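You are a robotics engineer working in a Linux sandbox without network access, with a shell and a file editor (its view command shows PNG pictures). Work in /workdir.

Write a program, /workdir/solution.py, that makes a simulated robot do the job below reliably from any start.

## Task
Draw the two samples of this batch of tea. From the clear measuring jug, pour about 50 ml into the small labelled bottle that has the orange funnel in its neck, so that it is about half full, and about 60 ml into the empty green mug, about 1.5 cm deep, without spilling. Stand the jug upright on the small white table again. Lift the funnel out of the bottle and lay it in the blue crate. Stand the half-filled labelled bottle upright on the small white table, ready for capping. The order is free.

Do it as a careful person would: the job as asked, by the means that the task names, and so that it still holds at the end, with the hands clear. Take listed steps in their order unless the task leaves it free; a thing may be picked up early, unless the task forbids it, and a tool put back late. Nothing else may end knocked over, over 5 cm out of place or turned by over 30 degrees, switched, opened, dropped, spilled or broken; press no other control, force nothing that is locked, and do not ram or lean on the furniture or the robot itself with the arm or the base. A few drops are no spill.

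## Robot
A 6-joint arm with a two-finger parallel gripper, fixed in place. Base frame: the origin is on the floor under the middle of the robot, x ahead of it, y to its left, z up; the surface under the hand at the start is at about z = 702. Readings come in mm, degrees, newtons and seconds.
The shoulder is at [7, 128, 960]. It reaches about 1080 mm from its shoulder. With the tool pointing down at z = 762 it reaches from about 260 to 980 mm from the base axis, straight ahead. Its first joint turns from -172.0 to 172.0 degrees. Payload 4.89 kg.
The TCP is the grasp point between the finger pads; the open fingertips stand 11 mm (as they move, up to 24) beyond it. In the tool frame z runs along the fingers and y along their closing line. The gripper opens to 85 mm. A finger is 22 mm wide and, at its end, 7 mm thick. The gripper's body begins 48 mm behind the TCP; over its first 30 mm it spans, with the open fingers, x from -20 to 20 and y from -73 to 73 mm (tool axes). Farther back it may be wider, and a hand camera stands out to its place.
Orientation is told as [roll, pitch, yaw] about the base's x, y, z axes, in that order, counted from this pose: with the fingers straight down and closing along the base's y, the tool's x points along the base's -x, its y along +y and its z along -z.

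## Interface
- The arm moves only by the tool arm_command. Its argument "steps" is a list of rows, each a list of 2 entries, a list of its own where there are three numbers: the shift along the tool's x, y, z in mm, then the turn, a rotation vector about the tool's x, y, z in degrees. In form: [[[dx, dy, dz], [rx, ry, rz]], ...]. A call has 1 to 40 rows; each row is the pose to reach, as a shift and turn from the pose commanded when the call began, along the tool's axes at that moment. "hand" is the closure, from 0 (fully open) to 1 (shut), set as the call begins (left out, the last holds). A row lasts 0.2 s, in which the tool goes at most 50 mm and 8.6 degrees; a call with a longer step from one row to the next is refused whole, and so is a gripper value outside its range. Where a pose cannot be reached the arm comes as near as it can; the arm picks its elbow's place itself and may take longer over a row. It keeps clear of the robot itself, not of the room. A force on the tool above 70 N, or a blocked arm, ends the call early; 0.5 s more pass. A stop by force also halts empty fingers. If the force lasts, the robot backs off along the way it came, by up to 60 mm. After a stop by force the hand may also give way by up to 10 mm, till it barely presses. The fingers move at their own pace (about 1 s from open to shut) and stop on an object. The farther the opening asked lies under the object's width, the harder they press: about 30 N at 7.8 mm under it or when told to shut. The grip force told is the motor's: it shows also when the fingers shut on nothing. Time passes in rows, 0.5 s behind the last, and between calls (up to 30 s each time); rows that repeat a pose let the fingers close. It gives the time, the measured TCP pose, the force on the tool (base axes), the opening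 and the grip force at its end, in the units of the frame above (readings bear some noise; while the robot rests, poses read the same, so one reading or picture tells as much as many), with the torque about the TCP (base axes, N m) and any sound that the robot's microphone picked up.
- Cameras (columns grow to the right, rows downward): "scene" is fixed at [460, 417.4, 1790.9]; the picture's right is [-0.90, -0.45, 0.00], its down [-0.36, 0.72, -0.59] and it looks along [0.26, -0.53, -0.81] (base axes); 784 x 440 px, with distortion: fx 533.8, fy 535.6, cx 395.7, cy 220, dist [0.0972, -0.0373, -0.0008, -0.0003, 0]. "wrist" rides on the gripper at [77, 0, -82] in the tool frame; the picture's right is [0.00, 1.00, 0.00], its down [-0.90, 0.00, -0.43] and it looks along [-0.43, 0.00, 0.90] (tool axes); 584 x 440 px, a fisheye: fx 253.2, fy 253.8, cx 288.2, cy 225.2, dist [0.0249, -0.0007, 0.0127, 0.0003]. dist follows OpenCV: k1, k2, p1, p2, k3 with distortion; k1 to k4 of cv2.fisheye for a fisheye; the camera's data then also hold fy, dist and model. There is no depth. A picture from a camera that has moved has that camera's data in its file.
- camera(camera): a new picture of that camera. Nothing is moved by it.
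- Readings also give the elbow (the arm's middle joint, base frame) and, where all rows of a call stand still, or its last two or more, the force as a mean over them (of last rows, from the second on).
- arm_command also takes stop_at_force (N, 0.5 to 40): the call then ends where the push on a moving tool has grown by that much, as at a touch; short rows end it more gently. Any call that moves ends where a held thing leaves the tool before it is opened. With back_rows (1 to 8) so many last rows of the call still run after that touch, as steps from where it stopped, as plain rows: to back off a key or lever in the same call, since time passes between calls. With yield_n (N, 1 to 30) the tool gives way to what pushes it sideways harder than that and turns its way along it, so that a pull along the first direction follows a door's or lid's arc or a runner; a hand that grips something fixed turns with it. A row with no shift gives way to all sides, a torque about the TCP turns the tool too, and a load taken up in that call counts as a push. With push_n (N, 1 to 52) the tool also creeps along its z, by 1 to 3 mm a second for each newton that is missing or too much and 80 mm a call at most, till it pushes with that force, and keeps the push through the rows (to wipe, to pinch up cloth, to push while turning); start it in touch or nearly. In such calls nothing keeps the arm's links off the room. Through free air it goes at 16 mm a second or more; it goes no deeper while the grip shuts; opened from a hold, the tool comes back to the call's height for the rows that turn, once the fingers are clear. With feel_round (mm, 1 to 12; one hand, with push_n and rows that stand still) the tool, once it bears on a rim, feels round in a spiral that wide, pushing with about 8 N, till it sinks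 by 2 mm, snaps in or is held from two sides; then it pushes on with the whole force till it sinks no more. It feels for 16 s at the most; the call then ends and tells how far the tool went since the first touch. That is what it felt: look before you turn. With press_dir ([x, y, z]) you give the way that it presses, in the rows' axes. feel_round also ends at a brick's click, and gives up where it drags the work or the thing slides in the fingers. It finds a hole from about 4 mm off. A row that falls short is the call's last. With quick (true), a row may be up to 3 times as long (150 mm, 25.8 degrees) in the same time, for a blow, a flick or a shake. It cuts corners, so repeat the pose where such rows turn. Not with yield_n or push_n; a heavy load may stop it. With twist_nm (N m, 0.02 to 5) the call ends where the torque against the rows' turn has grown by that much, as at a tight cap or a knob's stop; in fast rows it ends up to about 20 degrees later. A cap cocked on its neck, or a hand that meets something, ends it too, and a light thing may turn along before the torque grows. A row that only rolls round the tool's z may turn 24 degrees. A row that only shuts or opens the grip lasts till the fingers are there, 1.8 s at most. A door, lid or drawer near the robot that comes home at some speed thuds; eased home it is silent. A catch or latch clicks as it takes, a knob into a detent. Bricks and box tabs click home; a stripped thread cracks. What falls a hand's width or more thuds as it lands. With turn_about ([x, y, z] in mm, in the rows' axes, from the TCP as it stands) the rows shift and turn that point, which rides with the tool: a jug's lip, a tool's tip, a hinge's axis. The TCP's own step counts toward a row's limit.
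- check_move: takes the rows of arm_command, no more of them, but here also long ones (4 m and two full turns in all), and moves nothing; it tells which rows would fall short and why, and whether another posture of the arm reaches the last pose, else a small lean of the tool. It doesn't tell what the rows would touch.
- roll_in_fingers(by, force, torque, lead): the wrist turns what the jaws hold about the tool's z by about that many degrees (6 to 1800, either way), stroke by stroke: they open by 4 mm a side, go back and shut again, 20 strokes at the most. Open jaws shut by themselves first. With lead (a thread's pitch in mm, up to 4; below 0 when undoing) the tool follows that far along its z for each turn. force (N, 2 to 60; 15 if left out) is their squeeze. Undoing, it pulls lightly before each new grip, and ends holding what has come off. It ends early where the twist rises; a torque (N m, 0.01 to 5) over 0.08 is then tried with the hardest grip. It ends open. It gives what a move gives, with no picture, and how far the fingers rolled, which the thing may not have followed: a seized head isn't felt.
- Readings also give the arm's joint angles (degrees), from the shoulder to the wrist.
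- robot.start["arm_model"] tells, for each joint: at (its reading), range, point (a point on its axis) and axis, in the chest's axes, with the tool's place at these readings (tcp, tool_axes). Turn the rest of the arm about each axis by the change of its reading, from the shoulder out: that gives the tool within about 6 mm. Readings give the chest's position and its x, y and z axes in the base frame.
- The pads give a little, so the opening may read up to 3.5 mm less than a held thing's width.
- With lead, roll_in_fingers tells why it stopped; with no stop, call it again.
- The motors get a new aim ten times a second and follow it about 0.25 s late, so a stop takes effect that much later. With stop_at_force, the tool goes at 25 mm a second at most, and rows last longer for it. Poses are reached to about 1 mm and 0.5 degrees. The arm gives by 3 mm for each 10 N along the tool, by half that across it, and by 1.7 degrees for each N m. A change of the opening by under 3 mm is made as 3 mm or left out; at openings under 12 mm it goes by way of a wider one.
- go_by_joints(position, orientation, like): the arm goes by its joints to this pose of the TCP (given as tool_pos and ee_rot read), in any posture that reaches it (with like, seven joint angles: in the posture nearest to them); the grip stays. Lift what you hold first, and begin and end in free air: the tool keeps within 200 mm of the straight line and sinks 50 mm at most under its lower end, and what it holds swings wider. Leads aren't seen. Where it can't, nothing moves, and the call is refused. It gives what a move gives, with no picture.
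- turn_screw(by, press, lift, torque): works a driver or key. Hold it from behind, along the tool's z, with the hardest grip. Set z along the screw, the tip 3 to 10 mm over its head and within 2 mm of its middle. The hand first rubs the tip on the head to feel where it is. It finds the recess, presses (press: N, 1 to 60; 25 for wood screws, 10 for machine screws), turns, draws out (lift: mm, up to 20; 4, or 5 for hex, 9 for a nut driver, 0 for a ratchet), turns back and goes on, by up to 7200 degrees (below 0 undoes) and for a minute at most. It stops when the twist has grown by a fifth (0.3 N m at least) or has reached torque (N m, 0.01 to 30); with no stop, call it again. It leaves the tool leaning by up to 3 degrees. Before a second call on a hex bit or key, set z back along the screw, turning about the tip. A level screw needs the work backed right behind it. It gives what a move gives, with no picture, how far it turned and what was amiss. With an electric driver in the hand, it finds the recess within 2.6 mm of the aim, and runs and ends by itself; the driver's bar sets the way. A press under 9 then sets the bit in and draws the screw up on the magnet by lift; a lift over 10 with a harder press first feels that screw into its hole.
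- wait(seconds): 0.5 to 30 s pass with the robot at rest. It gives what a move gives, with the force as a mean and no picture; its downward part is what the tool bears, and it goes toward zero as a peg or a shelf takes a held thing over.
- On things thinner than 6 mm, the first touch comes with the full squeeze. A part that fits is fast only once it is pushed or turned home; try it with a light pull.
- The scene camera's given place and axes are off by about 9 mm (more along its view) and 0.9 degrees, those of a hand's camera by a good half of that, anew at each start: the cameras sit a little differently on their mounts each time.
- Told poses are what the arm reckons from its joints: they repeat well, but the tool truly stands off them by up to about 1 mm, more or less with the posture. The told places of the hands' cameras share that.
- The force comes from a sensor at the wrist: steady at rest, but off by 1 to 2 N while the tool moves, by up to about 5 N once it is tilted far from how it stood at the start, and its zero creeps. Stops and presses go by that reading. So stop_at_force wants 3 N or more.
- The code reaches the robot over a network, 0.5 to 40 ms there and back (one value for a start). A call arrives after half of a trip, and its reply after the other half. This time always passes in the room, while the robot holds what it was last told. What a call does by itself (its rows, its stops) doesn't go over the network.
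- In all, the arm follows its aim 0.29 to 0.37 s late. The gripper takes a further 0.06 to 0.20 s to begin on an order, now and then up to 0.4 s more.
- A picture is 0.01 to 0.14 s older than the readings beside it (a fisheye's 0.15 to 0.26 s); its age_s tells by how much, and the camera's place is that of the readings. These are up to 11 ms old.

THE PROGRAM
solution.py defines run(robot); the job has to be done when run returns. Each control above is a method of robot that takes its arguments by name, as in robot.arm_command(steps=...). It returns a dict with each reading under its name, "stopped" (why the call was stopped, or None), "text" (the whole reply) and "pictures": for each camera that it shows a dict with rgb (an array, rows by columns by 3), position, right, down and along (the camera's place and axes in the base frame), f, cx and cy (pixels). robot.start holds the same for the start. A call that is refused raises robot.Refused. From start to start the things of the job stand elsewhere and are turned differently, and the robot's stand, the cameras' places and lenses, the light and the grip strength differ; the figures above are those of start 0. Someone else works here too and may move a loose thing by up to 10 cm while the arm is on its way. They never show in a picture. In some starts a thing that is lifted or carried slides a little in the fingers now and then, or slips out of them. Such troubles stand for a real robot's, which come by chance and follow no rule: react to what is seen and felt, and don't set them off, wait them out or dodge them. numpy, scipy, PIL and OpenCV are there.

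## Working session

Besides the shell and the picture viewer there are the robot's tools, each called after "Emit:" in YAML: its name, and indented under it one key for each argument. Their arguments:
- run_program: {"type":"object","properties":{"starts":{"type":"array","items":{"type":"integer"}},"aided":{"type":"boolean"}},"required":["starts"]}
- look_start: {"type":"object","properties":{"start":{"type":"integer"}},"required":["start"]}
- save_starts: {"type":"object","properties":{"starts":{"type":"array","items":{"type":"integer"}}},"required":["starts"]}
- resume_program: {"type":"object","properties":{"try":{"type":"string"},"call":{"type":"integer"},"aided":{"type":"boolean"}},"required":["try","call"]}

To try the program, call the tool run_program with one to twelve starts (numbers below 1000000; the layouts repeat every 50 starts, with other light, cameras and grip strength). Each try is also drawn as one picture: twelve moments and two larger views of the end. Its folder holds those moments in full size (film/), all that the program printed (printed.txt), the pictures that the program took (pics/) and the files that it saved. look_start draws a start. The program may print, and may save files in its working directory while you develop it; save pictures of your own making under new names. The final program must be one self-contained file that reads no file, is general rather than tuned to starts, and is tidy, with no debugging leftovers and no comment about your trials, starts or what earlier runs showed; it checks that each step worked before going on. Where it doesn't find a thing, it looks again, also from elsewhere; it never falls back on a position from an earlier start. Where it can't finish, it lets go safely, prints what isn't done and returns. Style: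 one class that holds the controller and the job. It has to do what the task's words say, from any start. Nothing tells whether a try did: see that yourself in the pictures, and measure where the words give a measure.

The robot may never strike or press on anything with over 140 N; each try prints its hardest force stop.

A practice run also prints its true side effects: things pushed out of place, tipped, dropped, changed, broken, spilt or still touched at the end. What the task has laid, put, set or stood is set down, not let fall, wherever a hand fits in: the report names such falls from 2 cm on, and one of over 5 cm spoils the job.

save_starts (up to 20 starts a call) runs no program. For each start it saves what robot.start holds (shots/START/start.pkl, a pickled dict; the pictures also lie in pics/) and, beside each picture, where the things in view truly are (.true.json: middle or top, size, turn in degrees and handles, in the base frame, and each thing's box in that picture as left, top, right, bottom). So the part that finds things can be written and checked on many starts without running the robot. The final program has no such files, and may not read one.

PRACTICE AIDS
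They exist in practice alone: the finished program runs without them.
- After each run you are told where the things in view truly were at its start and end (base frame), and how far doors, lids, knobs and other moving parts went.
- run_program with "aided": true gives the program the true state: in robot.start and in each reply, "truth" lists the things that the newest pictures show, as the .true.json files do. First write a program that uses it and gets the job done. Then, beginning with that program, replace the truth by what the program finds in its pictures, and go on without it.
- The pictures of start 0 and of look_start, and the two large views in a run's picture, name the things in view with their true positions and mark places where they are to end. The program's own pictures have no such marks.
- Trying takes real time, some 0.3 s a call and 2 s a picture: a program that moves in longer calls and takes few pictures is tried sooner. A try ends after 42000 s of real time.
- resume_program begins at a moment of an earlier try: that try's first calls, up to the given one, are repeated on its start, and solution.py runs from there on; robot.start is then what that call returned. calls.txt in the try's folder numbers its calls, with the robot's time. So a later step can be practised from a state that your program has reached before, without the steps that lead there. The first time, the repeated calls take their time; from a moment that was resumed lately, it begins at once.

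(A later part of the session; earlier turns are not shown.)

```bash
cd /workdir && for d in $(find . -maxdepth 3 -type d -name '063_*' | sort); do echo "== $d"; ls $d | tr '\n' ' '; echo; cat $d/printed.txt | head -30; done
```

```text
== ./runs/063_start17026
calls.txt film film.png pics printed.txt solution.py 
Poured 59 ml into the mug.
Poured 55 ml into the funnel.
The job is done.
== ./runs/063_start17133
calls.txt film film.png pics printed.txt solution.py 
Poured 63 ml into the mug.
Poured 51 ml into the funnel.
The job is done.
== ./runs/063_start17208
calls.txt film film.png pics printed.txt solution.py 
Trouble: the jug slid in the fingers as it was lifted.
Poured 65 ml into the mug.
Poured 53 ml into the funnel.
The job is done.
== ./runs/063_start17342
calls.txt film film.png pics printed.txt solution.py 
Poured 61 ml into the mug.
Poured 51 ml into the funnel.
The job is done.
== ./runs/063_start17446
calls.txt film film.png pics printed.txt solution.py 
Poured 61 ml into the mug.
Poured 52 ml into the funnel.
The job is done.
== ./runs/063_start17519
calls.txt film film.png pics printed.txt solution.py 
Poured 60 ml into the mug.
Poured 59 ml into the funnel.
The job is done.
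== ./runs/063_start17604
calls.txt film film.png pics printed.txt solution.py 
Poured 60 ml into the mug.
Poured 52 ml into the funnel.
The job is done.
== ./runs/063_start17711
calls.txt film film.png pics printed.txt solution.py 
Poured 59 ml into the mug.
Poured 52 ml into the funnel.
The job is done.
== ./runs/063_start17823
calls.txt film film.png pics printed.txt solution.py 
Poured 64 ml into the mug.
Poured 52 ml into the funnel.
The job is done.
== ./runs/063_start17936
calls.txt film film.png pics printed.txt solution.py 
Poured 64 ml into the mug.
Poured 51 ml into the funnel.
The job is done.
== ./runs/063_start18047
calls.txt film film.png pics printed.txt solution.py 
Poured 59 ml into the mug.
Poured 53 ml into the funnel.
The job is done.
== ./runs/063_start18115
calls.txt film film.png pics printed.txt solution.py 
Poured 62 ml into the mug.
Poured 51 ml into the funnel.
The job is done.
```

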